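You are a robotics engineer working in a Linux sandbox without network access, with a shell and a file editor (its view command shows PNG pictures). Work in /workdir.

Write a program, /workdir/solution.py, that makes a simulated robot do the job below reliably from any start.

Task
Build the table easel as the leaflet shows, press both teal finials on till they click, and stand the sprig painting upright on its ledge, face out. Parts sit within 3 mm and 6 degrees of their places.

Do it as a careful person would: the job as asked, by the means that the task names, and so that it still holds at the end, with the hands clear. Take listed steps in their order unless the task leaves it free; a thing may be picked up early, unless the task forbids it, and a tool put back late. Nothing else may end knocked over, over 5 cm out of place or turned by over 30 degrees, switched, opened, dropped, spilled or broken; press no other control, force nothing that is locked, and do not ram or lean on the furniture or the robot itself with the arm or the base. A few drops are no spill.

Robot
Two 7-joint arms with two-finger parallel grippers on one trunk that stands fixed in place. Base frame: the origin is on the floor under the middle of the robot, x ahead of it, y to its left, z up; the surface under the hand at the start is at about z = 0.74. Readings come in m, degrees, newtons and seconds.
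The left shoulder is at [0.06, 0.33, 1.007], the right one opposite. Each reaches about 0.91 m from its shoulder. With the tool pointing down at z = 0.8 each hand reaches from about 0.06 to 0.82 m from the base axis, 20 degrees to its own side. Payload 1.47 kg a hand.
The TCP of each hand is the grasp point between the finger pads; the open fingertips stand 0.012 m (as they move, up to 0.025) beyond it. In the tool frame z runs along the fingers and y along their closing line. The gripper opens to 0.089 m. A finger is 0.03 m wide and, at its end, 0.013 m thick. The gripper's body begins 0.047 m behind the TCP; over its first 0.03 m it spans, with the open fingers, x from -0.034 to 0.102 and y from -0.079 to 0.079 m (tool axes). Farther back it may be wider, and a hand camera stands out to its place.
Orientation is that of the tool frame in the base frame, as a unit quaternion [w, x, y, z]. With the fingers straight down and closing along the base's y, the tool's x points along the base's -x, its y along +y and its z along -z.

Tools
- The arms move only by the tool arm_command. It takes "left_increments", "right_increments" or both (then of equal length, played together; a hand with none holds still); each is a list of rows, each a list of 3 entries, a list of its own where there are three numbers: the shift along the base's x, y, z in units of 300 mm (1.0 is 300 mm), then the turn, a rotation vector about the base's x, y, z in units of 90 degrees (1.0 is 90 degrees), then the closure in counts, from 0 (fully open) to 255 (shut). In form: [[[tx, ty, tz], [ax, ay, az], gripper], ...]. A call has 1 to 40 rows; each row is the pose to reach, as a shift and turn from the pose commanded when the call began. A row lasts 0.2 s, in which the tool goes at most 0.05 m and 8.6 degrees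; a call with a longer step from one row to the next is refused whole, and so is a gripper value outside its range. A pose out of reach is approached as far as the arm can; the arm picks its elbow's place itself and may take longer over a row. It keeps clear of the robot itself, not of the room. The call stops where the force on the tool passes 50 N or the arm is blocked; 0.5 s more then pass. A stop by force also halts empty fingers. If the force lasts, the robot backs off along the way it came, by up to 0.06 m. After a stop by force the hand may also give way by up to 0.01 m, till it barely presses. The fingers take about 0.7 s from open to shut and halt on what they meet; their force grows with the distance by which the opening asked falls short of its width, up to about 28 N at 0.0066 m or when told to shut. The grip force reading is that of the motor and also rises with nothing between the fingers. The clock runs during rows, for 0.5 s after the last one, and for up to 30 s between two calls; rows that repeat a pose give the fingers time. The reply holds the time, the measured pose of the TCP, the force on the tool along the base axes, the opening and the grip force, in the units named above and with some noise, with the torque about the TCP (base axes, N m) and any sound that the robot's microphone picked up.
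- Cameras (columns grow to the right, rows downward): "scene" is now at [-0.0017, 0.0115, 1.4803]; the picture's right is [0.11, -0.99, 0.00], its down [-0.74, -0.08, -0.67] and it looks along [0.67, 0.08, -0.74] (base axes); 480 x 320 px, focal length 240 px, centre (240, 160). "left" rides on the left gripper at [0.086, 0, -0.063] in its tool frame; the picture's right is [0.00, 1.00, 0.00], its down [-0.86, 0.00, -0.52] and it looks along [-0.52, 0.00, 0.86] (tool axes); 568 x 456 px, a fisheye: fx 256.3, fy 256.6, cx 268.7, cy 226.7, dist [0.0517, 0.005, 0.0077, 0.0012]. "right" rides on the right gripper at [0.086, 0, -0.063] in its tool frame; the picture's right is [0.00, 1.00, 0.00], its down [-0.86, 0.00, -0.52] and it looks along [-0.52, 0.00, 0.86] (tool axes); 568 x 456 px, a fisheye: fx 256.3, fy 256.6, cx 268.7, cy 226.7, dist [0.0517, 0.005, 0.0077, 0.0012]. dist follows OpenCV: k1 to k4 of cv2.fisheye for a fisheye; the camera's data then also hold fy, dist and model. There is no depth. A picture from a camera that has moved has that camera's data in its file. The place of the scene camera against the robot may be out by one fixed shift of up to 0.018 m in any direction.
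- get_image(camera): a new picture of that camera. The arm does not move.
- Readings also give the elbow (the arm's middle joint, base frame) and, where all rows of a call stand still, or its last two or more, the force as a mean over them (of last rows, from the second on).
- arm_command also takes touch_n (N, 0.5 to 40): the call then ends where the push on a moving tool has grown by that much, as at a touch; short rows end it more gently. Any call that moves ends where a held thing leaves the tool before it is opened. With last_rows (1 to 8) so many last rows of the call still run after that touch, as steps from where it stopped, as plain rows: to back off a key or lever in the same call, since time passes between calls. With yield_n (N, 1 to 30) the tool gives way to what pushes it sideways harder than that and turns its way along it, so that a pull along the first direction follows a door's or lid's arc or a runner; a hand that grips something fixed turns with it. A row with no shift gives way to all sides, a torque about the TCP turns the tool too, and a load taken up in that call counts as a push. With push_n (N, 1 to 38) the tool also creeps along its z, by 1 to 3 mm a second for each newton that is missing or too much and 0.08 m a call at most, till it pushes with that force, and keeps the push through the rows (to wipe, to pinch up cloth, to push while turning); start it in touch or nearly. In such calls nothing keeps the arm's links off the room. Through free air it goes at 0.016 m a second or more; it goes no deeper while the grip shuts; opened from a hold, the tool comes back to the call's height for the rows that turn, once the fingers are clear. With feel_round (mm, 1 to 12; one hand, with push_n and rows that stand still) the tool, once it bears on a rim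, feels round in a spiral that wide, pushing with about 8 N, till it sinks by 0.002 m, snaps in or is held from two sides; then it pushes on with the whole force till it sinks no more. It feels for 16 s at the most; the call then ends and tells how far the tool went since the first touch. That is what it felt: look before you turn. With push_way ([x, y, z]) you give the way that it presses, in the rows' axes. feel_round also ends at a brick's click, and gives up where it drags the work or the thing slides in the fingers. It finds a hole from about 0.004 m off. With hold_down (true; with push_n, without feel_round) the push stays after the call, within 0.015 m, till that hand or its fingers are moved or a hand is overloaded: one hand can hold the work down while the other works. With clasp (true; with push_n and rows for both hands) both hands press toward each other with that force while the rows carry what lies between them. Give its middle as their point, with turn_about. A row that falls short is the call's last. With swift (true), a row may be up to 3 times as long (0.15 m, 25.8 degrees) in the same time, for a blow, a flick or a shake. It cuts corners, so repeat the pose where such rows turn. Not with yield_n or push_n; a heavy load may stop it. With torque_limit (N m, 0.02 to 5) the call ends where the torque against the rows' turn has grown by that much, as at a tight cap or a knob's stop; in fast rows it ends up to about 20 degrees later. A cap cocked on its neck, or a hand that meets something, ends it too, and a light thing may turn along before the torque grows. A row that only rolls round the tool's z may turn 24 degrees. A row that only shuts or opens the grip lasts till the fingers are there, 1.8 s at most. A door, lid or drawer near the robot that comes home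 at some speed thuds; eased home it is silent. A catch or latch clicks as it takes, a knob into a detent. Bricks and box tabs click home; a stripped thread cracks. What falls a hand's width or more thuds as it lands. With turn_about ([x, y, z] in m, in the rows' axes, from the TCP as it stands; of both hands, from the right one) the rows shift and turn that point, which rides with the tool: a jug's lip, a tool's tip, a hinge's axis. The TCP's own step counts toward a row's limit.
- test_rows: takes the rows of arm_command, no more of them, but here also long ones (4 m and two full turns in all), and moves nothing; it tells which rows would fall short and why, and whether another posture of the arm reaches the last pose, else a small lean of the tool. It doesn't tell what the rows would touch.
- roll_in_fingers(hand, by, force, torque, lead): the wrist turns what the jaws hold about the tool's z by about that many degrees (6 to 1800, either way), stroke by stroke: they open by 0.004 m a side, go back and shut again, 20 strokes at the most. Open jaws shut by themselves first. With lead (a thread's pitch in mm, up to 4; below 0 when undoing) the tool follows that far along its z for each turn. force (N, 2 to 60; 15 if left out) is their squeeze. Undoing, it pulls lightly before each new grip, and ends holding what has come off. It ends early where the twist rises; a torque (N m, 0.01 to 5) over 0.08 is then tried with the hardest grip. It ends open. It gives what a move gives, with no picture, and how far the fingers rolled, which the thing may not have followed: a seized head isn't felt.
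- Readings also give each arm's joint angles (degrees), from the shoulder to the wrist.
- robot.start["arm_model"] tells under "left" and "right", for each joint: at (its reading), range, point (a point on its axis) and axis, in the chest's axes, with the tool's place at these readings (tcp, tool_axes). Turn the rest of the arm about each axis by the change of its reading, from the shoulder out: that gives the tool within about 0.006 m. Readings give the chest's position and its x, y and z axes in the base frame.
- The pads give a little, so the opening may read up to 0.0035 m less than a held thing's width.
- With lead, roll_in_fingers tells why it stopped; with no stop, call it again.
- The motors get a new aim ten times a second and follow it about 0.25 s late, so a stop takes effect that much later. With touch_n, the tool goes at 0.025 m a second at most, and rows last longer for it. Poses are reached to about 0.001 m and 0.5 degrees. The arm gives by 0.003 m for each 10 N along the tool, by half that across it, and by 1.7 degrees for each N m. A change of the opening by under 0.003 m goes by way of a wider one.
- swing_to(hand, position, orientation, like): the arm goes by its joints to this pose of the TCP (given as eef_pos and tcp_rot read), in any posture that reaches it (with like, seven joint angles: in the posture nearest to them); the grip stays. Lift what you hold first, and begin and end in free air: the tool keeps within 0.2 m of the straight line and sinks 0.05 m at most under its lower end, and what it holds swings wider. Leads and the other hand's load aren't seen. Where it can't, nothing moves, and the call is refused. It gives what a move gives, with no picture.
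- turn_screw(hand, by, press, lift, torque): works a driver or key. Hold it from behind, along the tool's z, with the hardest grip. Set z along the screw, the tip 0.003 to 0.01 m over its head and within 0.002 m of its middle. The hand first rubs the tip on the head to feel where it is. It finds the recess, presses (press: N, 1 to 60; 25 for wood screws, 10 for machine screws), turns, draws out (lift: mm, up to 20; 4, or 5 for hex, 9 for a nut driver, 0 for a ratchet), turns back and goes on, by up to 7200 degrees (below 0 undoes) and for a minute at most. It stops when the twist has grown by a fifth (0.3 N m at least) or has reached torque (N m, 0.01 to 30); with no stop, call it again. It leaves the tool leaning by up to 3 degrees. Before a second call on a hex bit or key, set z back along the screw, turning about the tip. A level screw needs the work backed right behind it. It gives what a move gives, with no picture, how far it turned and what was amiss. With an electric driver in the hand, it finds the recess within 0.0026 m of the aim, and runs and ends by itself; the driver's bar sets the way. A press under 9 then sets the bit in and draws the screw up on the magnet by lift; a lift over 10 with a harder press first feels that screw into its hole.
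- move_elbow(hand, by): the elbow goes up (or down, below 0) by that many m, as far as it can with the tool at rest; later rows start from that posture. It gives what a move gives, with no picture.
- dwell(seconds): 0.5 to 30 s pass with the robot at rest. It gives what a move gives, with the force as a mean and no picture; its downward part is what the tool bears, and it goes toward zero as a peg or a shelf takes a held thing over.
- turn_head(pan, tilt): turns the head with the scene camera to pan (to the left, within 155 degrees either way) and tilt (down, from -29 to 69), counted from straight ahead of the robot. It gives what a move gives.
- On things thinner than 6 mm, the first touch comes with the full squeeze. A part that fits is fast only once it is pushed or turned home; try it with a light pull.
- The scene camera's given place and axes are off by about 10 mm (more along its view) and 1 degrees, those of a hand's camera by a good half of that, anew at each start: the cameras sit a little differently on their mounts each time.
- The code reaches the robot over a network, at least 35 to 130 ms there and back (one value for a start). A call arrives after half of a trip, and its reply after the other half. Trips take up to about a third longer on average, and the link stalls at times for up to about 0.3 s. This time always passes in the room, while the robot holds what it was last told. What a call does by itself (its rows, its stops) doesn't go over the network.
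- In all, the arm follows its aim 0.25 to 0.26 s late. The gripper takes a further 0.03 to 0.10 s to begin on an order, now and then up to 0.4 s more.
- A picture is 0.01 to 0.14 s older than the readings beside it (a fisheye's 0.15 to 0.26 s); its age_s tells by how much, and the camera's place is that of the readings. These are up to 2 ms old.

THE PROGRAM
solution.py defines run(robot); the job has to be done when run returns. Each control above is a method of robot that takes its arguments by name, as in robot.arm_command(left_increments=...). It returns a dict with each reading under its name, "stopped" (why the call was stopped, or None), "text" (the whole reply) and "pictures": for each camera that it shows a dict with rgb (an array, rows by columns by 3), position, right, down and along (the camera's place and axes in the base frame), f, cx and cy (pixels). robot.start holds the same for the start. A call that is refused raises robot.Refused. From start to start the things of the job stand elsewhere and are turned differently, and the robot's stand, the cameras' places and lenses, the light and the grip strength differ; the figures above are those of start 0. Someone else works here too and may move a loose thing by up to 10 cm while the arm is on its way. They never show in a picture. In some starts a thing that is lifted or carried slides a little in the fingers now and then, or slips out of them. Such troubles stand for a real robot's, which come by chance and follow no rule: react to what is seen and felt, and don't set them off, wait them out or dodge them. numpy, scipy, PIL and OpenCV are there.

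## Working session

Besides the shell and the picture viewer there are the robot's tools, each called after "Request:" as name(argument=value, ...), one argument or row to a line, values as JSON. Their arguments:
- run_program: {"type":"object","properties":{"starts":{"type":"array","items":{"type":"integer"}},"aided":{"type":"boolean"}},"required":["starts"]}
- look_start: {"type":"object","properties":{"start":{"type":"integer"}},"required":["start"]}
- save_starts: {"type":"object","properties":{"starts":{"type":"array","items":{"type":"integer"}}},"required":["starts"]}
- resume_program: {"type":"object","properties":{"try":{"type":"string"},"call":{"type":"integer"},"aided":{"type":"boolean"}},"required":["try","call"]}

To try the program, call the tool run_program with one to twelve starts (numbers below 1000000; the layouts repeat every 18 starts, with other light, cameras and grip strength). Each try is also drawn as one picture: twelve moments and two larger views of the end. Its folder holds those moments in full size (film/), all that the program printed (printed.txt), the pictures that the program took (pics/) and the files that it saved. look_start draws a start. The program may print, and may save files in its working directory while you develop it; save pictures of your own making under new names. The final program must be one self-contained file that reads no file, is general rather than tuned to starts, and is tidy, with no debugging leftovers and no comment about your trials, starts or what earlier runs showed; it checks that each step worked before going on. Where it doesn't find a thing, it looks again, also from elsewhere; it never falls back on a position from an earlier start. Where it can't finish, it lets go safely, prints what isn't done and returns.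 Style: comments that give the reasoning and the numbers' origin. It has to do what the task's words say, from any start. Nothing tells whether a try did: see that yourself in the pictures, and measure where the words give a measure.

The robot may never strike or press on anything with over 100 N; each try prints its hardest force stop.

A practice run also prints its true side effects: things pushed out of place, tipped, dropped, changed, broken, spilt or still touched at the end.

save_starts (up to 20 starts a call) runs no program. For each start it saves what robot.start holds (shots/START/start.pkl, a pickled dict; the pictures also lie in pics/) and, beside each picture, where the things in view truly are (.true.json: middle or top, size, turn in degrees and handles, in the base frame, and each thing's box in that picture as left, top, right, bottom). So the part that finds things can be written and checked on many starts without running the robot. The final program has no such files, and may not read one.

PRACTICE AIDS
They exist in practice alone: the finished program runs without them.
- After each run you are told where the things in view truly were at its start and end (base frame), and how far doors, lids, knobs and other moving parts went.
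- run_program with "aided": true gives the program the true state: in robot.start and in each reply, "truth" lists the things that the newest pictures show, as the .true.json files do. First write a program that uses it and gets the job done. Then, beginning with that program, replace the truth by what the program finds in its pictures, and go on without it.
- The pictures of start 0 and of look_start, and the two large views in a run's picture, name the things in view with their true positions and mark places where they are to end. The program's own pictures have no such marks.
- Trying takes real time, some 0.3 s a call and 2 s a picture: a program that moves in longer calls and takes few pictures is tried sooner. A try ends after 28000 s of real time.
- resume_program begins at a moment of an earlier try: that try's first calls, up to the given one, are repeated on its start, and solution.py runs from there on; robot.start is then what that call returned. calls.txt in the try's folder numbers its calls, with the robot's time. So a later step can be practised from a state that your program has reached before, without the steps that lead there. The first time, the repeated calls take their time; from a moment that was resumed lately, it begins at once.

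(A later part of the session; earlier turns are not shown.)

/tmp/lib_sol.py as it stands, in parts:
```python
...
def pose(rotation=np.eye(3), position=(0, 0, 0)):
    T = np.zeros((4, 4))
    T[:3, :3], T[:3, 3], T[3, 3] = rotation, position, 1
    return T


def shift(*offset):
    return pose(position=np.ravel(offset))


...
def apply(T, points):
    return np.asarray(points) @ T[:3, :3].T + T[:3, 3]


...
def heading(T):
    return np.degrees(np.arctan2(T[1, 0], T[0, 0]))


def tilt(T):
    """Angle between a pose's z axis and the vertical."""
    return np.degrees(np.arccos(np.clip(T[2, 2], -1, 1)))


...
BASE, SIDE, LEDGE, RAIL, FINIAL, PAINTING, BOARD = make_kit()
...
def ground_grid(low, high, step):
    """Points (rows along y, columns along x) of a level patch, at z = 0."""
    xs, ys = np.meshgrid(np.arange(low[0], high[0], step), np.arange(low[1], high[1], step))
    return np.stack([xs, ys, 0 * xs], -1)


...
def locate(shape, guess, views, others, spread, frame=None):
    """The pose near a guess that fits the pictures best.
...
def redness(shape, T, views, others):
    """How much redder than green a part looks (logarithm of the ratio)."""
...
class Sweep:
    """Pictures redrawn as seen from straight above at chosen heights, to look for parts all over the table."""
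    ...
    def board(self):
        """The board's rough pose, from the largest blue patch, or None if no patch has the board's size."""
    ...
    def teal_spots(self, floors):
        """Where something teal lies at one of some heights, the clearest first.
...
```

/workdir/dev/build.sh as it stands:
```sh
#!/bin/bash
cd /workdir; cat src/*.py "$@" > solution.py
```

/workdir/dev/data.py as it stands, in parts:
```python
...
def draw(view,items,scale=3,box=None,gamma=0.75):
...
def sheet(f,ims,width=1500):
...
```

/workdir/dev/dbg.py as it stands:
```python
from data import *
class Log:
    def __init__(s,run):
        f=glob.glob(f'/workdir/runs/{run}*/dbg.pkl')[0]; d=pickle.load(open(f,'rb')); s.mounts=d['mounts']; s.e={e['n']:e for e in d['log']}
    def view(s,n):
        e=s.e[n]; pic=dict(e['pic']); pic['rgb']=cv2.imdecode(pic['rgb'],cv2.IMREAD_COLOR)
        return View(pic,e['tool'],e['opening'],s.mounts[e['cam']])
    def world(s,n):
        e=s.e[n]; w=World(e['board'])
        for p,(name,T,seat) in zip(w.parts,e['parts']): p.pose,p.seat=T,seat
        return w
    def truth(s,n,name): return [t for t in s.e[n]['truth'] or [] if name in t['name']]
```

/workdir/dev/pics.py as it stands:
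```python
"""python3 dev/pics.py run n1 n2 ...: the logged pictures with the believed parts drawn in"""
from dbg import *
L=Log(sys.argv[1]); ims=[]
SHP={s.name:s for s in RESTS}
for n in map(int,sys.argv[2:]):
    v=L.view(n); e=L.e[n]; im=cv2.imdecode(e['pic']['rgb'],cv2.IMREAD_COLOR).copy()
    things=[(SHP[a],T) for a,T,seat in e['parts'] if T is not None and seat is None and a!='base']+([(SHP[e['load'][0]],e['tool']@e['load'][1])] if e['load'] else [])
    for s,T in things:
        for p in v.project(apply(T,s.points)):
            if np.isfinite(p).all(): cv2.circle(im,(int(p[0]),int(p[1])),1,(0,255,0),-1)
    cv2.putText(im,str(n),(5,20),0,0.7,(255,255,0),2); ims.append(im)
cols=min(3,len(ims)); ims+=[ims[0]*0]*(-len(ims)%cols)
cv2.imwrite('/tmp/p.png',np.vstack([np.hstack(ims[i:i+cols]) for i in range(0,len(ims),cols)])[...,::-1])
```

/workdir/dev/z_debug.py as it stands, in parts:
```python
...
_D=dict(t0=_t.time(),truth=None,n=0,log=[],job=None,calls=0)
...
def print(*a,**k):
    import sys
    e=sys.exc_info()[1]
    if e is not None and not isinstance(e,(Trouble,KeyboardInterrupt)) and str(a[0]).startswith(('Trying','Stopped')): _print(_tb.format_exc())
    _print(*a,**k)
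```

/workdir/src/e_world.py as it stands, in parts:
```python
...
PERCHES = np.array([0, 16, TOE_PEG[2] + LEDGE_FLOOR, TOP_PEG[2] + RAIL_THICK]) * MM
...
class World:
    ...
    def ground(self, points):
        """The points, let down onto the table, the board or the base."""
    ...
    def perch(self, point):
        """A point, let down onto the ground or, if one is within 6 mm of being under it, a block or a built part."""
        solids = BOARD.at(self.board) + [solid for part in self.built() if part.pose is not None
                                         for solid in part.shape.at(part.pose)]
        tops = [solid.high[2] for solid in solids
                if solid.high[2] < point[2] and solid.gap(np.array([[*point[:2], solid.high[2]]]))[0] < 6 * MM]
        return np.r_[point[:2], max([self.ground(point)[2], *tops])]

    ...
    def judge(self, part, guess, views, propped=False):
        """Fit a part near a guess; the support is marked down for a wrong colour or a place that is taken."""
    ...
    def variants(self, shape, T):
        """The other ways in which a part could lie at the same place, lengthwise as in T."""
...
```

Request:
run_program(
  starts=[48,49,50,51,52,53],
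)

```text
start 48: the program ran to its end; ended at 603 s after 217 calls; force stops 0; side effects: none; picture: runs/044_start48/film.png
truly, at the start (base frame, m): easel side middle [0.481, 0.24, 0.841], turned -90.0 degrees; easel side middle [0.482, -0.14, 0.841], turned -90.0 degrees; easel ledge middle [0.671, 0.363, 0.756], turned 90.0 degrees; easel top rail middle [0.618, -0.012, 0.752], turned 75.0 degrees; sprig painting middle [0.617, -0.23, 0.801], turned -90.0 degrees; teal finial middle [0.54, 0.363, 0.757], turned 145.0 degrees; teal finial middle [0.37, -0.277, 0.751], turned -127.0 degrees; easel base middle [0.482, 0.05, 0.755], turned -90.0 degrees; blue project board middle [0.542, 0.05, 0.754], turned -90.0 degrees; table easel leaflet middle [0.812, 0.05, 0.873], turned -90.0 degrees
truly, at the end (base frame, m): easel side middle [0.481, 0.092, 0.843], turned -90.0 degrees; easel side middle [0.481, 0.008, 0.843], turned -90.0 degrees; easel ledge middle [0.45, 0.05, 0.796], turned -90.0 degrees; easel top rail middle [0.505, 0.05, 0.92], turned 90.0 degrees; sprig painting middle [0.467, 0.049, 0.848], turned -90.0 degrees; teal finial middle [0.506, 0.092, 0.938], turned 58.0 degrees; teal finial middle [0.506, 0.008, 0.938], turned -94.0 degrees; red t-shirt middle [0.512, -0.7, 0.742]
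Trying again: the part slipped out.
The easel is built and the painting stands on it.

start 49: the program ran to its end; ended at 553 s after 203 calls; force stops 0; side effects: none; picture: runs/044_start49/film.png
truly, at the start (base frame, m): easel side middle [0.481, 0.29, 0.841], turned -90.0 degrees; easel side middle [0.482, -0.09, 0.841], turned -90.0 degrees; easel ledge middle [0.587, 0.325, 0.756], turned -65.0 degrees; easel top rail middle [0.535, -0.186, 0.752], turned 110.0 degrees; sprig painting middle [0.617, -0.18, 0.801], turned -90.0 degrees; teal finial middle [0.466, 0.405, 0.757], turned 45.0 degrees; teal finial middle [0.578, 0.089, 0.757], turned -10.0 degrees; easel base middle [0.482, 0.1, 0.755], turned -90.0 degrees; blue project board middle [0.542, 0.1, 0.754], turned -90.0 degrees; table easel leaflet middle [0.812, 0.1, 0.873], turned -90.0 degrees
truly, at the end (base frame, m): easel side middle [0.482, 0.142, 0.843], turned -90.0 degrees; easel side middle [0.482, 0.058, 0.843], turned -90.0 degrees; easel ledge middle [0.449, 0.1, 0.796], turned -90.0 degrees; easel top rail middle [0.506, 0.1, 0.92], turned 90.0 degrees; sprig painting middle [0.467, 0.101, 0.848], turned -90.0 degrees; teal finial middle [0.506, 0.142, 0.938], turned -66.0 degrees; teal finial middle [0.506, 0.058, 0.938], turned 44.0 degrees; red t-shirt middle [0.512, -0.65, 0.742]
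Trying again: the finial is gone.
The easel is built and the painting stands on it.

start 50: the program ran to its end; ended at 471 s after 178 calls; force stops 0; side effects: none; picture: runs/044_start50/film.png
truly, at the start (base frame, m): easel side middle [0.581, 0.19, 0.841], turned -90.0 degrees; easel side middle [0.582, -0.19, 0.841], turned -90.0 degrees; easel ledge middle [0.726, 0.285, 0.756], turned -9.0 degrees; easel top rail middle [0.748, 0.137, 0.752], turned 77.0 degrees; sprig painting middle [0.717, -0.28, 0.801], turned -90.0 degrees; teal finial middle [0.612, 0.23, 0.757], turned -22.0 degrees; teal finial middle [0.45, -0.3, 0.751], turned -33.0 degrees
truly, at the end (base frame, m): easel side middle [0.582, 0.042, 0.843], turned -90.0 degrees; easel side middle [0.582, -0.042, 0.843], turned -90.0 degrees; easel ledge middle [0.55, 0.0, 0.796], turned -90.0 degrees; easel top rail middle [0.606, 0.0, 0.92], turned 90.0 degrees; sprig painting middle [0.568, 0.001, 0.848], turned -90.0 degrees; teal finial middle [0.607, 0.042, 0.938], turned -16.0 degrees; teal finial middle [0.607, -0.042, 0.938], turned 55.0 degrees
The easel is built and the painting stands on it.

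start 51: the program ran to its end; ended at 478 s after 186 calls; force stops 0; side effects: none; picture: runs/044_start51/film.png
truly, at the start (base frame, m): easel side middle [0.481, 0.34, 0.841], turned -90.0 degrees; easel side middle [0.482, -0.04, 0.841], turned -90.0 degrees; easel ledge middle [0.643, 0.441, 0.756], turned 118.0 degrees; easel top rail middle [0.598, 0.042, 0.752], turned 89.0 degrees; sprig painting middle [0.617, -0.13, 0.801], turned -90.0 degrees; teal finial middle [0.602, 0.32, 0.757], turned 96.0 degrees; teal finial middle [0.417, 0.026, 0.757], turned 68.0 degrees; easel base middle [0.482, 0.15, 0.755], turned -90.0 degrees; blue project board middle [0.542, 0.15, 0.754], turned -90.0 degrees; table easel leaflet middle [0.812, 0.15, 0.873], turned -90.0 degrees
truly, at the end (base frame, m): easel side middle [0.482, 0.192, 0.843], turned -90.0 degrees; easel side middle [0.482, 0.108, 0.843], turned -90.0 degrees; easel ledge middle [0.45, 0.151, 0.796], turned -90.0 degrees; easel top rail middle [0.507, 0.15, 0.92], turned 90.0 degrees; sprig painting middle [0.468, 0.15, 0.848], turned -90.0 degrees; teal finial middle [0.507, 0.192, 0.938], turned 5.0 degrees; teal finial middle [0.507, 0.108, 0.938], turned 87.0 degrees; red t-shirt middle [0.512, -0.6, 0.742]
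The easel is built and the painting stands on it.

start 52: the program ran to its end; ended at 487 s after 179 calls; force stops 0; side effects: none; picture: runs/044_start52/film.png
truly, at the start (base frame, m): easel side middle [0.531, 0.19, 0.841], turned -90.0 degrees; easel side middle [0.532, -0.19, 0.841], turned -90.0 degrees; easel ledge middle [0.591, 0.35, 0.756], turned -45.0 degrees; easel top rail middle [0.678, 0.032, 0.752], turned 74.0 degrees; sprig painting middle [0.667, -0.28, 0.801], turned -90.0 degrees; teal finial middle [0.473, 0.347, 0.757], turned 107.0 degrees; teal finial middle [0.476, -0.116, 0.757], turned -62.0 degrees; easel base middle [0.532, 0.0, 0.755], turned -90.0 degrees; blue project board middle [0.592, 0.0, 0.754], turned -90.0 degrees; table easel leaflet middle [0.862, 0.0, 0.873], turned -90.0 degrees
truly, at the end (base frame, m): easel side middle [0.532, 0.042, 0.843], turned -90.0 degrees; easel side middle [0.532, -0.041, 0.843], turned -90.0 degrees; easel ledge middle [0.5, 0.001, 0.796], turned -90.0 degrees; easel top rail middle [0.556, 0.0, 0.92], turned 90.0 degrees; sprig painting middle [0.518, 0.001, 0.848], turned -90.0 degrees; teal finial middle [0.556, -0.041, 0.938], turned 27.0 degrees; teal finial middle [0.556, 0.042, 0.938], turned -72.0 degrees
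The easel is built and the painting stands on it.

start 53: the program ran to its end; ended at 505 s after 203 calls; force stops 0; side effects: none; picture: runs/044_start53/film.png
truly, at the start (base frame, m): easel side middle [0.531, 0.34, 0.841], turned -90.0 degrees; easel side middle [0.532, -0.04, 0.841], turned -90.0 degrees; easel ledge middle [0.623, 0.445, 0.756], turned 117.0 degrees; easel top rail middle [0.72, 0.148, 0.752], turned 104.0 degrees; sprig painting middle [0.667, -0.13, 0.801], turned -90.0 degrees; teal finial middle [0.418, 0.201, 0.751], turned 124.0 degrees; teal finial middle [0.589, -0.107, 0.757], turned 2.0 degrees; red t-shirt middle [0.562, -0.6, 0.742]; easel base middle [0.532, 0.15, 0.755], turned -90.0 degrees; blue project board middle [0.592, 0.15, 0.754], turned -90.0 degrees
truly, at the end (base frame, m): easel side middle [0.532, 0.192, 0.843], turned -90.0 degrees; easel side middle [0.532, 0.108, 0.843], turned -90.0 degrees; easel ledge middle [0.5, 0.15, 0.796], turned -90.0 degrees; easel top rail middle [0.557, 0.15, 0.92], turned 90.0 degrees; sprig painting middle [0.518, 0.151, 0.848], turned -90.0 degrees; teal finial middle [0.557, 0.192, 0.938], turned 133.0 degrees; teal finial middle [0.557, 0.108, 0.938], turned 57.0 degrees; red t-shirt middle [0.562, -0.6, 0.742]
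The easel is built and the painting stands on it.
```

View /workdir/runs/044_start48/film.png

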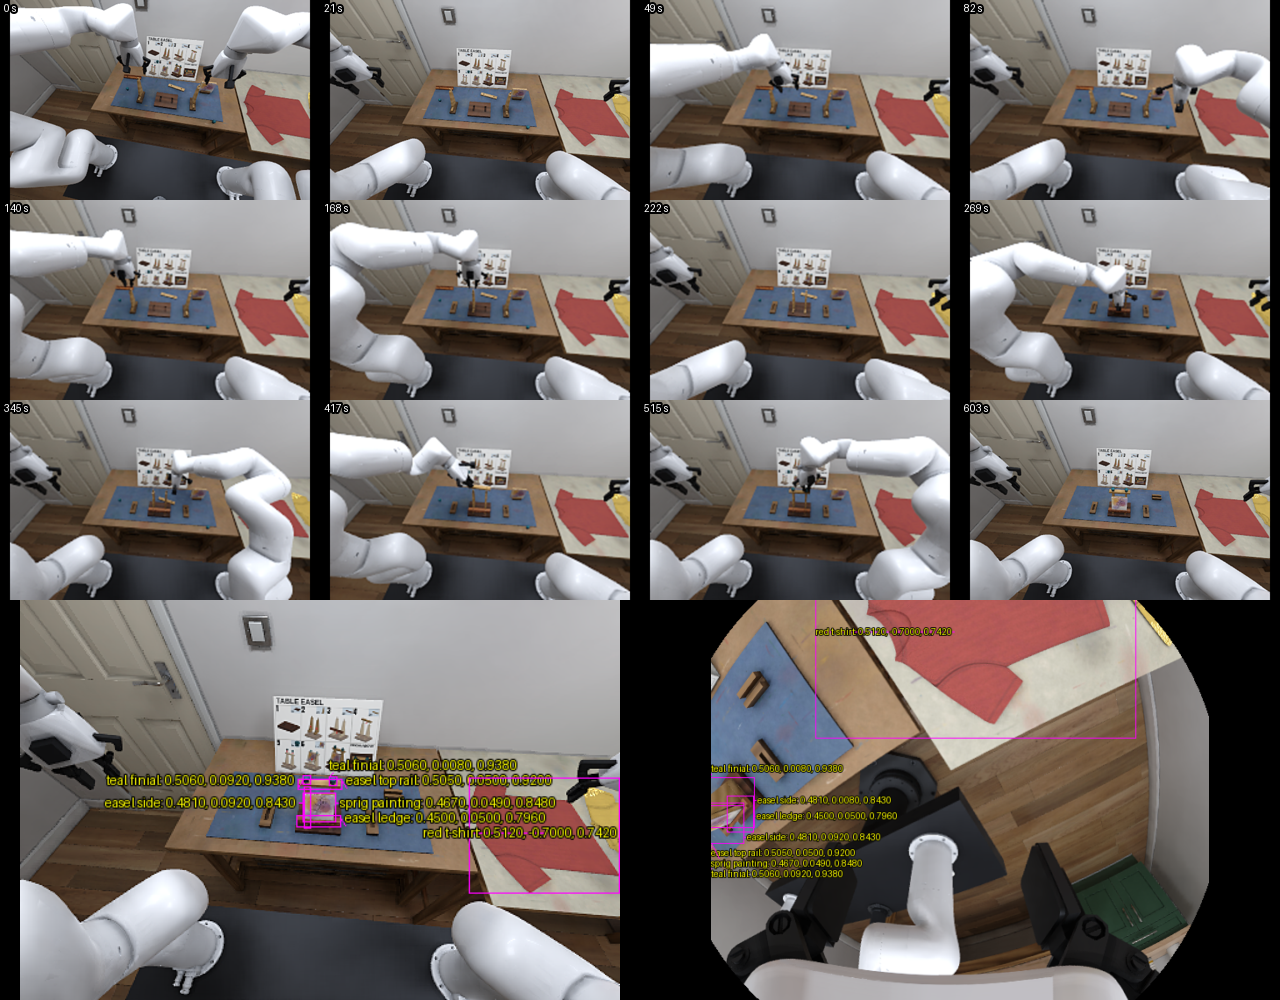

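```bash
cd /workdir; cp solution.py /tmp/fallback_044.py; cat /tmp/dry1.txt | tail -4; ls runs/044_start48 runs/044_start48/film
```

```text
  5 10 0 the finial cannot be taken where it lies [] [525.  36. 776.] tilt 180 31s
  5 16 0 ok ['pick0', 'put55', 'ttip', 'pick10', 'put18', 'pick25', 'put54', 'pick0', 'put0'] [650.  91. 758.] tilt 180 60s
  5 17 0 ok ['pick18', 'put10', 'pick25', 'put54', 'pick0', 'put0'] [ 625. -130.  757.] tilt 80 64s
right finial {'ok itiii': 3, 'ok itii': 5, 'ok i': 4, 'ok iii': 4, 'ok ii': 1, 'the finial cannot be taken where it lies': 1} 820s
runs/044_start48:
calls.txt
film
film.png
pics
printed.txt
solution.py

runs/044_start48/film:
00_0s.png
01_21s.png
02_49s.png
03_82s.png
04_140s.png
05_168s.png
06_222s.png
07_269s.png
08_345s.png
09_417s.png
10_515s.png
11_603s.png
```

```bash
cd /workdir; cat > dev/z_inj.py <<'EOF'
_D['cap']=2000
_D['drops']=dict(side=0.15,ledge=0.45,rail=0.3,finial=0.2,painting=0.2)
EOF
dev/build.sh dev/z_debug.py dev/z_inj.py; cat dev/summ.py dev/show.sh
```

```text
import sys,glob,re
for d in sorted(glob.glob(f'/workdir/runs/{sys.argv[1]}_start*')):
    L=open(d+'/log.txt').read().splitlines(); print('==',d.split('/')[-1])
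    step=''
    for l in L:
        if 'STEP' in l: step=l.split('STEP')[1]
        m=re.search(r'in hand s=(\S+) n=\d+ d=\[(.*?)\] r=\[(.*?)\]',l)
        slid=m and (max(abs(float(x)) for x in m.group(2).split())>2.5 or float(m.group(1))<0.55)
        e=re.search(r'track .* err \[(.*?)\]',l); bad=e and max(abs(float(x)) for x in e.group(1).split())>2.2 and 'finial' not in l
        if slid or bad or re.search(r'Trying|INJECT|let_go|Stopped|Not done|is built|end, clock|FORCE|LOST|Error|Interrupt|thud$|dislodge|centre|regrasp|set_down',l) and 'feel' not in l: print('  ',step,'|',re.sub(r'\s+',' ',l)[:150])
#!/bin/bash
grep -v "track \(side\|finial\|rail\|ledge\|base\) s=0.[6-9]" /workdir/runs/$1*/log.txt | sed "s/truth:.*\(${2:-inting} [^;]*\);.*/truth: \1/; s/  */ /g" | grep -v "recover$\|audit$\|release$" | cut -c1-170
```

Request:
run_program(
  starts=[54,55,56,57,58,59],
  aided=true,
)

```text
start 54: the program ran to its end; ended at 868 s after 303 calls; force stops 0; side effects: none; picture: runs/045_start54/film.png
truly, at the start (base frame, m): easel side middle [0.581, 0.29, 0.841], turned -90.0 degrees; easel side middle [0.582, -0.09, 0.841], turned -90.0 degrees; easel ledge middle [0.713, 0.4, 0.756], turned 65.0 degrees; easel top rail middle [0.713, -0.035, 0.752], turned 70.0 degrees; sprig painting middle [0.717, -0.18, 0.801], turned -90.0 degrees; teal finial middle [0.489, 0.062, 0.757], turned -91.0 degrees; red t-shirt middle [0.612, -0.65, 0.742]
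truly, at the end (base frame, m): easel side middle [0.582, 0.142, 0.843], turned -90.0 degrees; easel side middle [0.581, 0.058, 0.843], turned -90.0 degrees; easel ledge middle [0.549, 0.101, 0.796], turned -90.0 degrees; easel top rail middle [0.606, 0.1, 0.92], turned 90.0 degrees; sprig painting middle [0.567, 0.1, 0.848], turned -90.0 degrees; teal finial middle [0.606, 0.058, 0.938], turned 149.0 degrees; teal finial middle [0.606, 0.142, 0.938], turned -10.0 degrees
INJECT drop of side at row 2/5
Trying again: injected drop.
Trying again: the ledge is gone.
INJECT drop of ledge at row 27/30
Trying again: injected drop.
INJECT drop of finial at row 3/6
Trying again: injected drop.
The easel is built and the painting stands on it.
end, clock

start 55: the program ran to its end; ended at 1172 s after 411 calls; force stops 0; side effects: none; picture: runs/045_start55/film.png
truly, at the start (base frame, m): easel side middle [0.532, 0.29, 0.841], turned -90.0 degrees; easel side middle [0.532, -0.09, 0.841], turned -90.0 degrees; easel ledge middle [0.68, 0.302, 0.756], turned 34.0 degrees; easel top rail middle [0.7, 0.168, 0.752], turned -94.0 degrees; sprig painting middle [0.667, -0.18, 0.801], turned -90.0 degrees; teal finial middle [0.471, 0.228, 0.757], turned 158.0 degrees; teal finial middle [0.724, -0.005, 0.757], turned -130.0 degrees; red t-shirt middle [0.562, -0.65, 0.742]; easel base middle [0.532, 0.1, 0.755], turned -90.0 degrees; blue project board middle [0.592, 0.1, 0.754], turned -90.0 degrees
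truly, at the end (base frame, m): easel side middle [0.531, 0.142, 0.843], turned -90.0 degrees; easel side middle [0.532, 0.058, 0.843], turned -91.0 degrees; easel ledge middle [0.499, 0.101, 0.796], turned -90.0 degrees; easel top rail middle [0.556, 0.1, 0.92], turned -90.0 degrees; sprig painting middle [0.517, 0.1, 0.848], turned -90.0 degrees; teal finial middle [0.556, 0.142, 0.938], turned 82.0 degrees; teal finial middle [0.556, 0.058, 0.938], turned -76.0 degrees; red t-shirt middle [0.562, -0.65, 0.742]
INJECT drop of side at row 3/6
Trying again: injected drop.
Trying again: the right hand met something.
Trying again: the right hand met something.
INJECT drop of side at row 7/10
Trying again: injected drop.
Trying again: the part slipped out.
Trying again: the rail is gone.
INJECT drop of finial at row 9/12
Trying again: injected drop.
The easel is built and the painting stands on it.
end, clock

start 56: the program ran to its end; ended at 598 s after 228 calls; force stops 0; side effects: none; picture: runs/045_start56/film.png
truly, at the start (base frame, m): easel side middle [0.482, 0.34, 0.841], turned -90.0 degrees; easel side middle [0.482, -0.04, 0.841], turned -90.0 degrees; easel ledge middle [0.568, 0.464, 0.756], turned 46.0 degrees; easel top rail middle [0.62, -0.012, 0.752], turned 171.0 degrees; sprig painting middle [0.617, -0.13, 0.801], turned -90.0 degrees; teal finial middle [0.553, 0.277, 0.757], turned 41.0 degrees; teal finial middle [0.545, -0.136, 0.757], turned 40.0 degrees; easel base middle [0.482, 0.15, 0.755], turned -90.0 degrees; blue project board middle [0.542, 0.15, 0.754], turned -90.0 degrees
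truly, at the end (base frame, m): easel side middle [0.481, 0.192, 0.843], turned -90.0 degrees; easel side middle [0.482, 0.108, 0.843], turned -90.0 degrees; easel ledge middle [0.449, 0.15, 0.796], turned -89.0 degrees; easel top rail middle [0.507, 0.15, 0.92], turned 90.0 degrees; sprig painting middle [0.468, 0.149, 0.848], turned -89.0 degrees; teal finial middle [0.506, 0.192, 0.938], turned -53.0 degrees; teal finial middle [0.507, 0.108, 0.938], turned 100.0 degrees; red t-shirt middle [0.512, -0.6, 0.742]
Trying again: the part slipped out.
The easel is built and the painting stands on it.
end, clock

start 57: the program ran to its end; ended at 576 s after 216 calls; force stops 0; side effects: none; picture: runs/045_start57/film.png
truly, at the start (base frame, m): easel side middle [0.531, 0.14, 0.841], turned -90.0 degrees; easel side middle [0.532, -0.24, 0.841], turned -90.0 degrees; easel ledge middle [0.537, 0.32, 0.756], turned 30.0 degrees; easel top rail middle [0.731, 0.261, 0.752], turned -86.0 degrees; sprig painting middle [0.667, -0.33, 0.801], turned -90.0 degrees; teal finial middle [0.519, 0.062, 0.757], turned 120.0 degrees; teal finial middle [0.744, -0.318, 0.757], turned 93.0 degrees
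truly, at the end (base frame, m): easel side middle [0.531, -0.008, 0.843], turned -90.0 degrees; easel side middle [0.532, -0.091, 0.843], turned -90.0 degrees; easel ledge middle [0.5, -0.049, 0.796], turned -90.0 degrees; easel top rail middle [0.556, -0.05, 0.92], turned -89.0 degrees; sprig painting middle [0.517, -0.051, 0.848], turned -90.0 degrees; teal finial middle [0.556, -0.008, 0.938], turned 133.0 degrees; teal finial middle [0.557, -0.091, 0.938], turned -179.0 degrees
INJECT drop of rail at row 8/11
Trying again: injected drop.
The easel is built and the painting stands on it.
end, clock

start 58: the program ran to its end; ended at 1327 s after 441 calls; force stops 0; side effects: none; picture: runs/045_start58/film.png
truly, at the start (base frame, m): easel side middle [0.431, 0.14, 0.841], turned -90.0 degrees; easel side middle [0.432, -0.24, 0.841], turned -90.0 degrees; easel ledge middle [0.312, 0.273, 0.75], turned 89.0 degrees; easel top rail middle [0.628, 0.192, 0.752], turned 97.0 degrees; sprig painting middle [0.567, -0.33, 0.801], turned -90.0 degrees; teal finial middle [0.497, 0.212, 0.757], turned -106.0 degrees; teal finial middle [0.352, -0.385, 0.757], turned 23.0 degrees; easel base middle [0.432, -0.05, 0.755], turned -90.0 degrees; blue project board middle [0.492, -0.05, 0.754], turned -90.0 degrees; table easel leaflet middle [0.767, -0.057, 0.873], turned -90.0 degrees
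truly, at the end (base frame, m): easel side middle [0.431, -0.092, 0.843], turned -90.0 degrees; easel side middle [0.431, -0.008, 0.843], turned -90.0 degrees; easel ledge middle [0.399, -0.05, 0.797], turned -90.0 degrees; easel top rail middle [0.455, -0.05, 0.92], turned 90.0 degrees; sprig painting middle [0.567, -0.33, 0.801], turned -90.0 degrees; teal finial middle [0.498, 0.309, 0.757], turned 93.0 degrees; teal finial middle [0.456, -0.007, 0.938], turned 127.0 degrees
INJECT drop of rail at row 9/12
Trying again: injected drop.
INJECT drop of finial at row 5/8
Trying again: injected drop.
Trying again: the finial cannot be found.
Stopped: the finial cannot be found.
Not done: right finial, painting.
end, clock

start 59: the program ran to its end; ended at 405 s after 129 calls; force stops 0; side effects: none; picture: runs/045_start59/film.png
truly, at the start (base frame, m): easel side middle [0.531, 0.19, 0.841], turned -90.0 degrees; easel side middle [0.532, -0.19, 0.841], turned -90.0 degrees; easel ledge middle [0.458, 0.278, 0.756], turned 26.0 degrees; easel top rail middle [0.671, -0.051, 0.752], turned 36.0 degrees; sprig painting middle [0.667, -0.28, 0.801], turned -90.0 degrees; teal finial middle [0.735, 0.24, 0.757], turned 11.0 degrees; teal finial middle [0.63, -0.213, 0.757], turned 28.0 degrees; red t-shirt middle [0.562, -0.75, 0.742]
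truly, at the end (base frame, m): easel side middle [0.532, 0.042, 0.843], turned -90.0 degrees; easel side middle [0.532, -0.042, 0.843], turned -90.0 degrees; easel ledge middle [0.449, 0.003, 0.759], turned -88.0 degrees; easel top rail middle [0.671, -0.051, 0.752], turned 36.0 degrees; sprig painting middle [0.667, -0.28, 0.801], turned -90.0 degrees; teal finial middle [0.735, 0.24, 0.757], turned 11.0 degrees; teal finial middle [0.63, -0.213, 0.757], turned 28.0 degrees
INJECT drop of ledge at row 22/25
Trying again: injected drop.
Trying again: the ledge cannot be taken where it lies.
Trying again: the ledge cannot be taken where it lies.
Trying again: the ledge cannot be taken where it lies.
Stopped: the ledge cannot be taken where it lies.
Not done: ledge, rail, left finial, right finial, painting.
end, clock
```

```bash
cd /workdir; dev/show.sh 045_start58 finial | sed -n '/INJECT drop of finial/,$p' | head -50; dev/show.sh 045_start59 ledge | sed -n '/INJECT/,$p' | head -40
```

```text
[1143s c229 p81] INJECT drop of finial at row 5/8 [486. 172.3 832.1]
Trying again: injected drop.
[1174s c240 p84] track side s=0.58 n=304 d=[-0.1 -0.1 -5.1] r=[-0.4 -0. 0.3] err [-0. 0. -5.5] yaw 0.2
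[1175s c240 p84] truth: finial [ 352. -385. 757.] y23 t0
[1176s c240 p84] find
[1203s c246 p87] search 
 finial [513.5 199.2 768.4] tilt 180 err [ 0.5 0.2 -0.1] yaw -19.7
[1221s c250 p89] confirm finial True 0.61 0.33 0.28 0.38 0.36 0.35 0.38 0.38 0.31 0.35 tilt 180 head -39 err [ 0.7 0.2 -0.1] yaw -10.6
[1221s c250 p89] STEP left finial
[1222s c250 p89] regrasp
[1225s c250 p89] pick finial left at [513.7 199.2 772.6] lean 0 roll 7 grasp [ 0. 0. -4.2] open 41 cost 0.0
[1244s c257 p91] gripped w=22.8 dq=[ 4. 0. -4. -0. 2. 0. -2.]
[1247s c258 p91] set_down
[1254s c260 p92] track finial in hand s=0.73 n=41 d=[ 0.2 0.1 -1.1] r=[-0.2 -3.7 -0. ] err [ 0.6 -0.7 0. ] yaw 3.6
[1258s c262 p93] track finial in hand s=0.71 n=41 d=[ 0. 0. -0.] r=[-0.1 -0. -0. ] err [-0.1 0.4 0.8] yaw 3.5
[1263s c264 p93] feel 5N -> True short by [ 0. -0.3 6.3] F=[-0.9 0. 0.1] 
[1266s c267 p93] STEP left finial
[1269s c267 p93] pick finial right at [ 352.2 -385. 775.9] lean 0 roll 5 grasp [ 0. 0. 30.7] open 41 cost 0.0
[1283s c271 p94] confirm finial True 0.83 0.40 0.49 0.40 0.36 0.43 0.41 0.40 0.36 0.44 tilt 0 head 166 err [-0.6 0.4 -0.1] yaw 52.7
[1293s c276 p95] gripped w=22.2 dq=[-8. -0. 8. -0. 3. 0. -2.]
[1308s c280 p96] track finial in hand s=0.85 n=45 d=[0. 0. 0.] r=[0. 0. 0.] err [ 0.2 -0.9 -0.4] yaw 52.8
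[1314s c282 p97] track finial in hand s=0.82 n=45 d=[-0.1 -0. 0. ] r=[ 0. -0.1 0. ] err [-0.1 -1.2 -0.2] yaw 52.8
[1319s c284 p97] heard: snap
[1319s c284 p97] feel 5N -> True short by [-0. 1. 9.4] F=[-0.2 -0.2 -0.2] heard: snap
[1319s c284 p97] press
[1327s c288 p98] STEP right finial
[1327s c288 p98] find
[1362s c298 p101] search 
 finial LOST
[1450s c329 p115] search 
 finial LOST
[1484s c336 p118] search 
 finial LOST
[1601s c365 p132] search 
 finial LOST
[1649s c372 p135] search 
 finial LOST
Trying again: the finial cannot be found.
[1685s c380 p138] track side s=0.56 n=311 d=[ 0.4 -0.5 -0.1] r=[-0.1 0. -0.3] err [ 0.7 -0.3 -0.2] yaw -0.4
[1685s c380 p138] truth: finial [456. -7. 938.] y127 t0
[1686s c380 p138] STEP right finial
[1686s c380 p138] find
[1778s c410 p152] search 
 finial LOST
[1889s c439 p166] search 
 finial LOST
Stopped: the finial cannot be found.
Not done: right finial, painting.
[1905s c441 p166] end, clock 1327.3
[406s c87 p26] INJECT drop of ledge at row 22/25 [453.3 0.4 827. ]
Trying again: injected drop.
[455s c98 p29] truth: ledge [449. 3. 759.] y-88 t90
[458s c98 p29] find
[492s c104 p32] search 
 ledge [459.2 3.7 762.4] tilt 90 err [-0.3 0.3 -0.1] yaw 0.5
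[520s c108 p34] confirm ledge True 0.92 0.51 0.50 0.80 0.60 0.58 0.48 0.40 tilt 90 head 2 err [-0.3 0.4 -0.1] yaw 0.3
[520s c108 p34] STEP ledge
[520s c108 p34] regrasp
[521s c108 p34] dislodge
Trying again: the ledge cannot be taken where it lies.
[562s c115 p37] truth: ledge [449. 3. 759.] y-88 t90
[563s c115 p37] STEP ledge
[563s c115 p37] regrasp
[564s c115 p37] dislodge
Trying again: the ledge cannot be taken where it lies.
[598s c121 p40] truth: ledge [449. 3. 759.] y-88 t90
[599s c121 p40] STEP ledge
[599s c121 p40] regrasp
[599s c121 p40] dislodge
Trying again: the ledge cannot be taken where it lies.
[633s c127 p43] truth: ledge [449. 3. 759.] y-88 t90
[634s c127 p43] STEP ledge
[634s c127 p43] regrasp
[635s c127 p43] dislodge
Stopped: the ledge cannot be taken where it lies.
Not done: ledge, rail, left finial, right finial, painting.
[646s c129 p43] end, clock 404.7
```

```bash
cd /workdir; python3 dev/pics.py 045_start58 93 99 100 101 102 103; cat > /tmp/t2.py <<'EOF'
import sys; sys.path.insert(0,'/workdir/dev')
from dbg import *
L=Log('045_start58')
for ns,mid in (([99,100,101],(0.5,0.25)),(range(102,116),None)):
    w=L.world(ns[0]); 
    p=[p for p in w.parts if p.shape is FINIAL and p.seat is None][0]; print(p.pose)
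    vs=[L.view(n) for n in ns]; print([(v.eye*1000).round() for v in vs])
    centre, half = (w.board[:2, 3] - (0.05, 0), (0.26, 0.56)) if mid is None else (np.array(mid), 0.2)
    sw=Sweep(vs,w.ground(ground_grid(centre-half,centre+half,Sweep.STEP)))
    for s in sw.teal_spots(PERCHES): print(s*1000,round((s[2]-w.perch(s)[2])*1000))
    for T in w.variants(FINIAL,shift(0.498,0.309,0.75)):
        f=w.judge(p,T,vs); print(T[:3,3]*1000,f.pose[:3,3]*1000,round(f.support,2),f.count,redness(FINIAL,f.pose,vs,[]))
EOF
python3 /tmp/t2.py
```

```text
None
[array([444., 416., 907.]), array([427., 214., 908.]), array([630., 299., 909.])]
[498.   308.   760.44] 15
[480.   284.   794.44] 49
[534.   305.   794.44] 49
[489.   296.   776.44] 31
[519.   308.   776.44] 31
[492.   323.   776.44] 31
[486.   335.   794.44] 49
[498.   309.   745.44] [497.6  308.06 744.69] 0.32 212 -0.4515920877456665
[498.   309.   768.44] [499.06 308.79 766.72] 0.32 190 -0.3977014124393463
[486.69 309.   754.29] [486.87 309.24 753.38] 0.44 191 -0.39632999897003174
[490.   301.   754.29] [488.04 302.99 752.99] 0.26 199 -0.43409569561481476
[498.   297.69 754.29] [496.67 298.38 753.91] 0.28 200 -0.3830568194389343
[506.   301.   754.29] [504.84 300.77 753.1 ] 0.27 191 -0.40836846828460693
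[509.31 309.   754.29] [507.28 313.75 752.68] 0.3 202 -0.3522120416164398
[506.   317.   754.29] [507.59 314.04 753.22] 0.3 201 -0.35778456926345825
[498.   320.31 754.29] [497.75 322.29 754.06] 0.31 201 -0.5124055743217468
[490.   317.   754.29] [486.67 309.61 753.68] 0.42 192 -0.38363227248191833
None
[array([ 487.,  275., 1090.]), array([ 439.,  293., 1065.]), array([ 372.,  152., 1041.]), array([ 280.,   39., 1060.]), array([ 415.,  -90., 1069.]), array([ 506.,   28., 1062.]), array([ 482.,  152., 1057.]), array([ 490., -381., 1092.]), array([ 439., -397., 1063.]), array([ 378., -249., 1039.]), array([ 278., -132., 1059.]), array([ 419.,   -7., 1070.]), array([ 511., -130., 1060.]), array([ 487., -256., 1058.])]
[497.24 308.29 760.44] 15
[455.24  -6.71 940.58] 7
[497.24 302.29 776.44] 31
[494.24 305.29 794.44] 49
[498.   309.   745.44] [497.1  307.53 745.71] 0.44 303 -0.400797575712204
[498.   309.   768.44] [498.23 306.53 768.04] 0.4 313 -0.3648904412984848
[486.69 309.   754.29] [487.3  309.7  753.23] 0.47 315 -0.3767031133174896
[490.   301.   754.29] [490.41 301.12 754.16] 0.34 328 -0.33788013458251953
[498.   297.69 754.29] [497.95 297.86 753.88] 0.34 318 -0.3504437506198883
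[506.   301.   754.29] [499.92 298.76 754.05] 0.36 312 -0.33382388949394226
[509.31 309.   754.29] [507.64 311.68 753.62] 0.35 352 -0.31726688146591187
[506.   317.   754.29] [505.45 315.3  753.83] 0.38 348 -0.3616763651371002
[498.   320.31 754.29] [496.56 318.32 755.16] 0.37 344 -0.3669555187225342
[490.   317.   754.29] [491.3  317.96 754.67] 0.38 337 -0.37221381068229675
```

View /tmp/p.png

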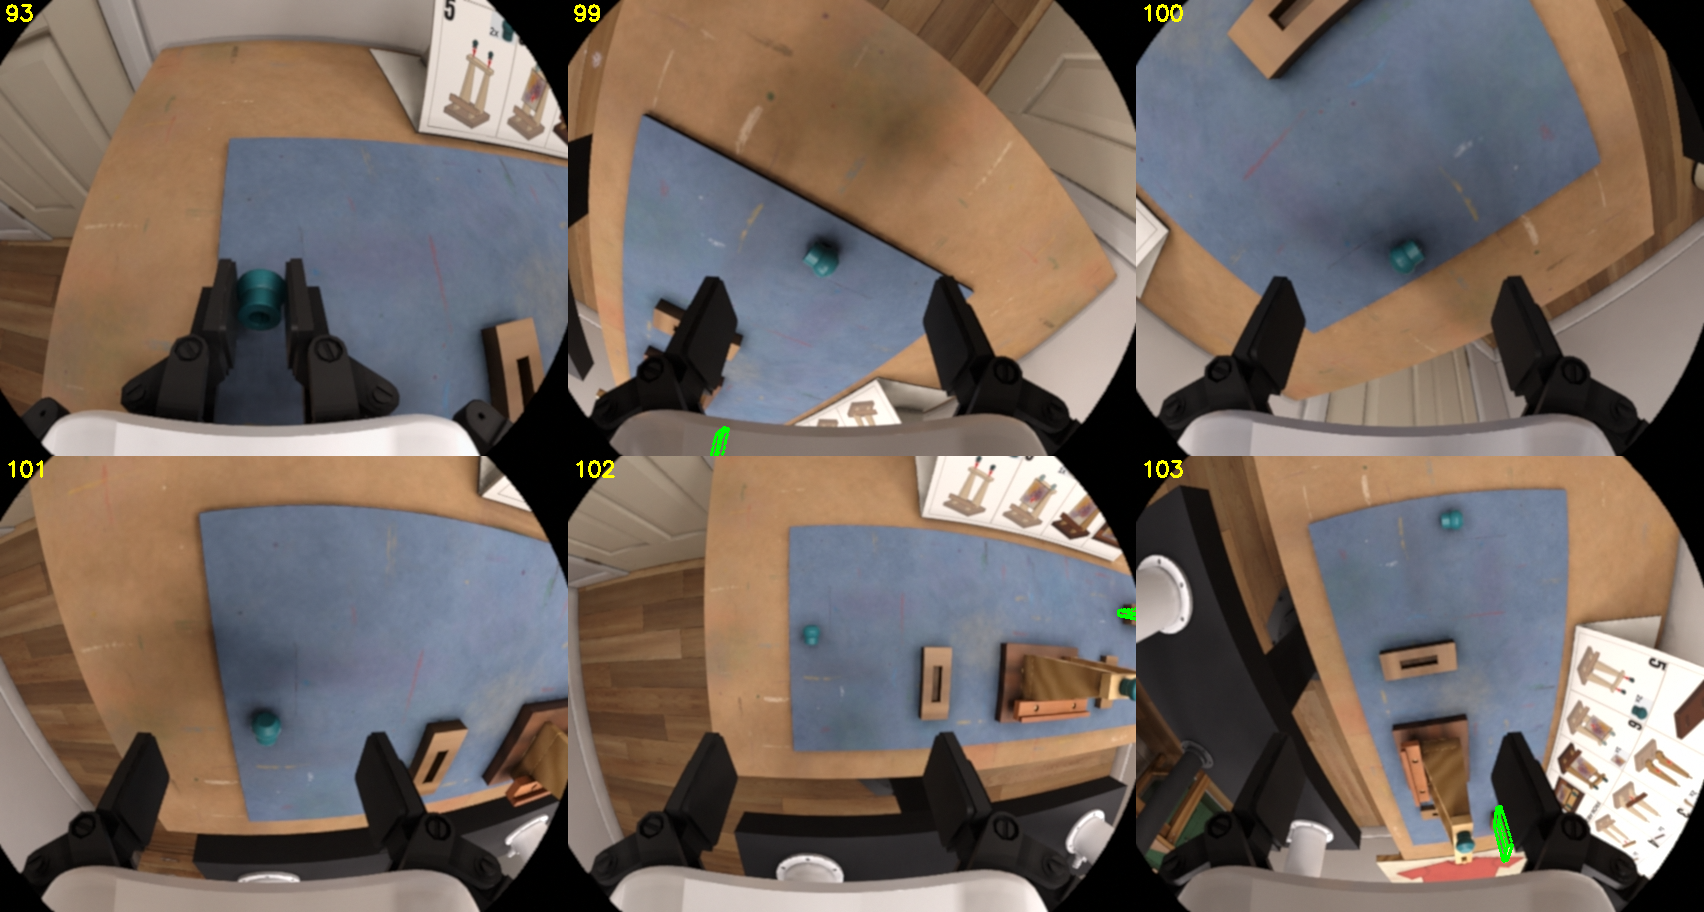

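```bash
cd /workdir; cat > /tmp/t2.py <<'EOF'
import sys; sys.path.insert(0,'/workdir/dev')
from dbg import *
L=Log('045_start58')
ns=[99,100,101]
w=L.world(ns[0]); p=[p for p in w.parts if p.shape is FINIAL and p.seat is None][0]
vs=[L.view(n) for n in ns]; print(L.truth(99,'finial'))
T=w.variants(FINIAL,shift(0.498,0.309,0.75))[2]
ims=[]
for prop in (False,True):
    f=w.judge(p,T,vs,prop); print(f.support,tilt(f.pose),apply(f.pose,FINIAL.middle)*1000,heading(f.pose))
    print([round(locate(FINIAL,f.pose,[v],[],(.3,.3,.3,.1,.1,.1)).support,2) for v in vs])
    ims+=[draw(v,[(FINIAL,f.pose)],7,'auto') for v in vs]
sheet('/tmp/p.png',ims,1500)
EOF
python3 /tmp/t2.py; cat src/b_view.py
```

```text
[{'name': 'teal finial', 'centre': [0.498, 0.309, 0.757], 'size': [0.023, 0.023, 0.023], 'yaw': 93.0, 'tilt': 76, 'foot_top_z': [0.739, 0.774]}, {'name': 'teal finial', 'centre': [0.456, -0.007, 0.938], 'size': [0.023, 0.023, 0.023], 'yaw': 127.0, 'tilt': 0, 'foot_top_z': [0.926, 0.949]}]
0.43739635930715753 79.47237341505793 [498.15 308.43 755.48] -4.076644073520292
[np.float64(0.5), np.float64(0.35), np.float64(0.44)]
0.3869069628034161 77.15189208615787 [498.1  308.49 755.77] 20.610050904726677
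[np.float64(0.48), np.float64(0.33), np.float64(0.46)]
# ---------------------------------------------------------------- pictures

class View:
    """A picture with its camera; a hand's picture also knows where the gripper hides the room."""

    def __init__(self, picture, tool=None, opening=FULL_OPENING, mount=None):
        self.rgb = np.asarray(picture["rgb"])
        self.focal = np.array([picture["f"], picture.get("fy", picture["f"])])
        self.centre, self.dist = np.array([picture["cx"], picture["cy"]]), picture.get("dist")
        axes = np.transpose([picture["right"], picture["down"], picture["along"]])
        self.pose = pose(Rotation.from_matrix(axes).as_matrix(), picture["position"])
        self.tool, self.opening, self.widened = tool, opening, {}
        if mount is not None:
            self.remount(mount)

    def remount(self, mount):
        """Place the camera by the tool's reading and its mount: that is truer than its stated place."""
        self.pose = self.tool @ mount

    @property
    def eye(self):
        return self.pose[:3, 3]

    def bend(self, angle):
        """The fisheye's image radius (in focal lengths) for an angle off its axis, as cv2.fisheye has it."""
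        square, (k1, k2, k3, k4) = angle * angle, self.dist
        return angle * (1 + square * (k1 + square * (k2 + square * (k3 + square * k4))))

    def project(self, points):
        local = (points - self.eye) @ self.pose[:3, :3]
        if self.dist is None:
            return local[..., :2] / np.maximum(local[..., 2:], 1e-3) * self.focal + self.centre
        radius = np.hypot(local[..., 0], local[..., 1]) + 1e-12
        scale = self.bend(np.arctan2(radius, local[..., 2])) / radius
        return local[..., :2] * scale[..., None] * self.focal + self.centre

    def rays(self, pixels):
        flat = (pixels - self.centre) / self.focal
        depth = np.ones(flat.shape[:-1])
        if self.dist is not None:
            radius, angles = np.linalg.norm(flat, axis=-1) + 1e-9, np.linspace(0, 1.55, 400)
            depth = radius / np.tan(np.interp(radius, self.bend(angles), angles))
        return unit(np.concatenate([flat, depth[..., None]], -1)) @ self.pose[:3, :3].T

    def sample(self, image, pixels, method=cv2.INTER_LINEAR):
        """Values of an image at rows of pixels; 0 outside it."""
        pixels = np.asarray(pixels, np.float32)
        return cv2.remap(image, pixels[..., 0], pixels[..., 1], method)

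    def open_view(self):
        """1 where the picture shows the room: inside the lens's circle (63 degrees) and beside the gripper."""
        mask = np.zeros(self.rgb.shape[:2], np.uint8)
        mask[3:-3, 3:-3] = 1
        if self.tool is not None:
            lens = np.zeros_like(mask)
            cv2.circle(lens, tuple(self.centre.astype(int).tolist()), int(self.bend(1.1) * self.focal[0]), 1, -1)
            mask &= lens
            for solid in hand_at(self.opening).solids[:5] + hand_at(self.opening).solids[7:8]:
                for a, b, c in solid.corners[ConvexHull(solid.corners).simplices]:
                    rim = np.vstack([np.linspace(a, b, 6), np.linspace(b, c, 6), np.linspace(c, a, 6)])
                    cv2.fillPoly(mask, [self.project(apply(self.tool, rim)).round().astype(np.int32)], 0)
            mask = cv2.erode(mask, np.ones((5, 5), np.uint8))
        return mask

    def sees(self, points, solids=(), grow=1.0 * MM):
        """Which points are in the open part of the picture and not behind one of the solids."""
        if not len(points):
            return np.zeros(0, bool)
        seen = self.sample(self.open_view, self.project(points)[None], cv2.INTER_NEAREST)[0] > 0
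        low, high = np.minimum(points.min(0), self.eye) - abs(grow), np.maximum(points.max(0), self.eye) + abs(grow)
        for solid in solids:
            if (solid.low < high).all() and (solid.high > low).all():
                seen[seen] = ~solid.hides(points[seen], self.eye, grow)
        return seen

    def smooth(self):
        return cv2.GaussianBlur(self.rgb.astype(np.float32), (0, 0), 0.6)

    def edges(self):
        return edge_maps(self.smooth)

    def edges_near(self, reach):
        """The edge maps, widened so that an edge still counts from about reach pixels away, and their cells' size."""
        reach = int(np.clip(round(reach), 0, 9))
        cell = 1 + reach // 3
        if reach not in self.widened:
            self.widened[reach] = widen(self.edges, reach)[:, cell // 2::cell, cell // 2::cell].copy()
        return self.widened[reach], cell


BINS = 12          # directions that an edge map tells apart
FAINT = 0.022      # slope (share of the local brightness a pixel) that counts half; wood grain stays under it


def firmness(slope):
    return slope ** 2 / (slope ** 2 + FAINT ** 2)


def edge_maps(image):
    """For each direction of the normal, how firmly (0 to 255) each pixel lies on such an edge."""
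    light = cv2.GaussianBlur(image.mean(2), (0, 0), 3) + 25
    gx, gy = (cv2.Sobel(image, -1, dx, 1 - dx, scale=1 / 8) for dx in (1, 0))
    cosine, sine = (gx * gx - gy * gy).mean(2), 2 * (gx * gy).mean(2)
    power = np.hypot(cosine, sine) + 1e-9
    crest = np.minimum(1.5 * power / cv2.dilate(power, None), 1)   # thins a strong edge to its middle
    firm = 255 * firmness(np.sqrt(power) / light) * crest
    return np.array([firm * np.maximum((cosine * float(np.cos(a)) + sine * float(np.sin(a))) / power, 0) ** 4
                     for a in np.arange(BINS) * 2 * np.pi / BINS], np.uint8)


def widen(maps, reach):
    if not reach:
        return maps
    disc = cv2.getStructuringElement(cv2.MORPH_ELLIPSE, (2 * ((reach + 1) // 2) + 1,) * 2)
    return np.array([cv2.GaussianBlur(cv2.dilate(m, disc), (0, 0), 0.6 * reach) for m in maps])


def direction_bin(dx, dy):
    """The edge map that belongs to an edge which runs along (dx, dy)."""
    return np.rint(np.arctan2(dx, -dy) * BINS / np.pi).astype(int) % BINS
```

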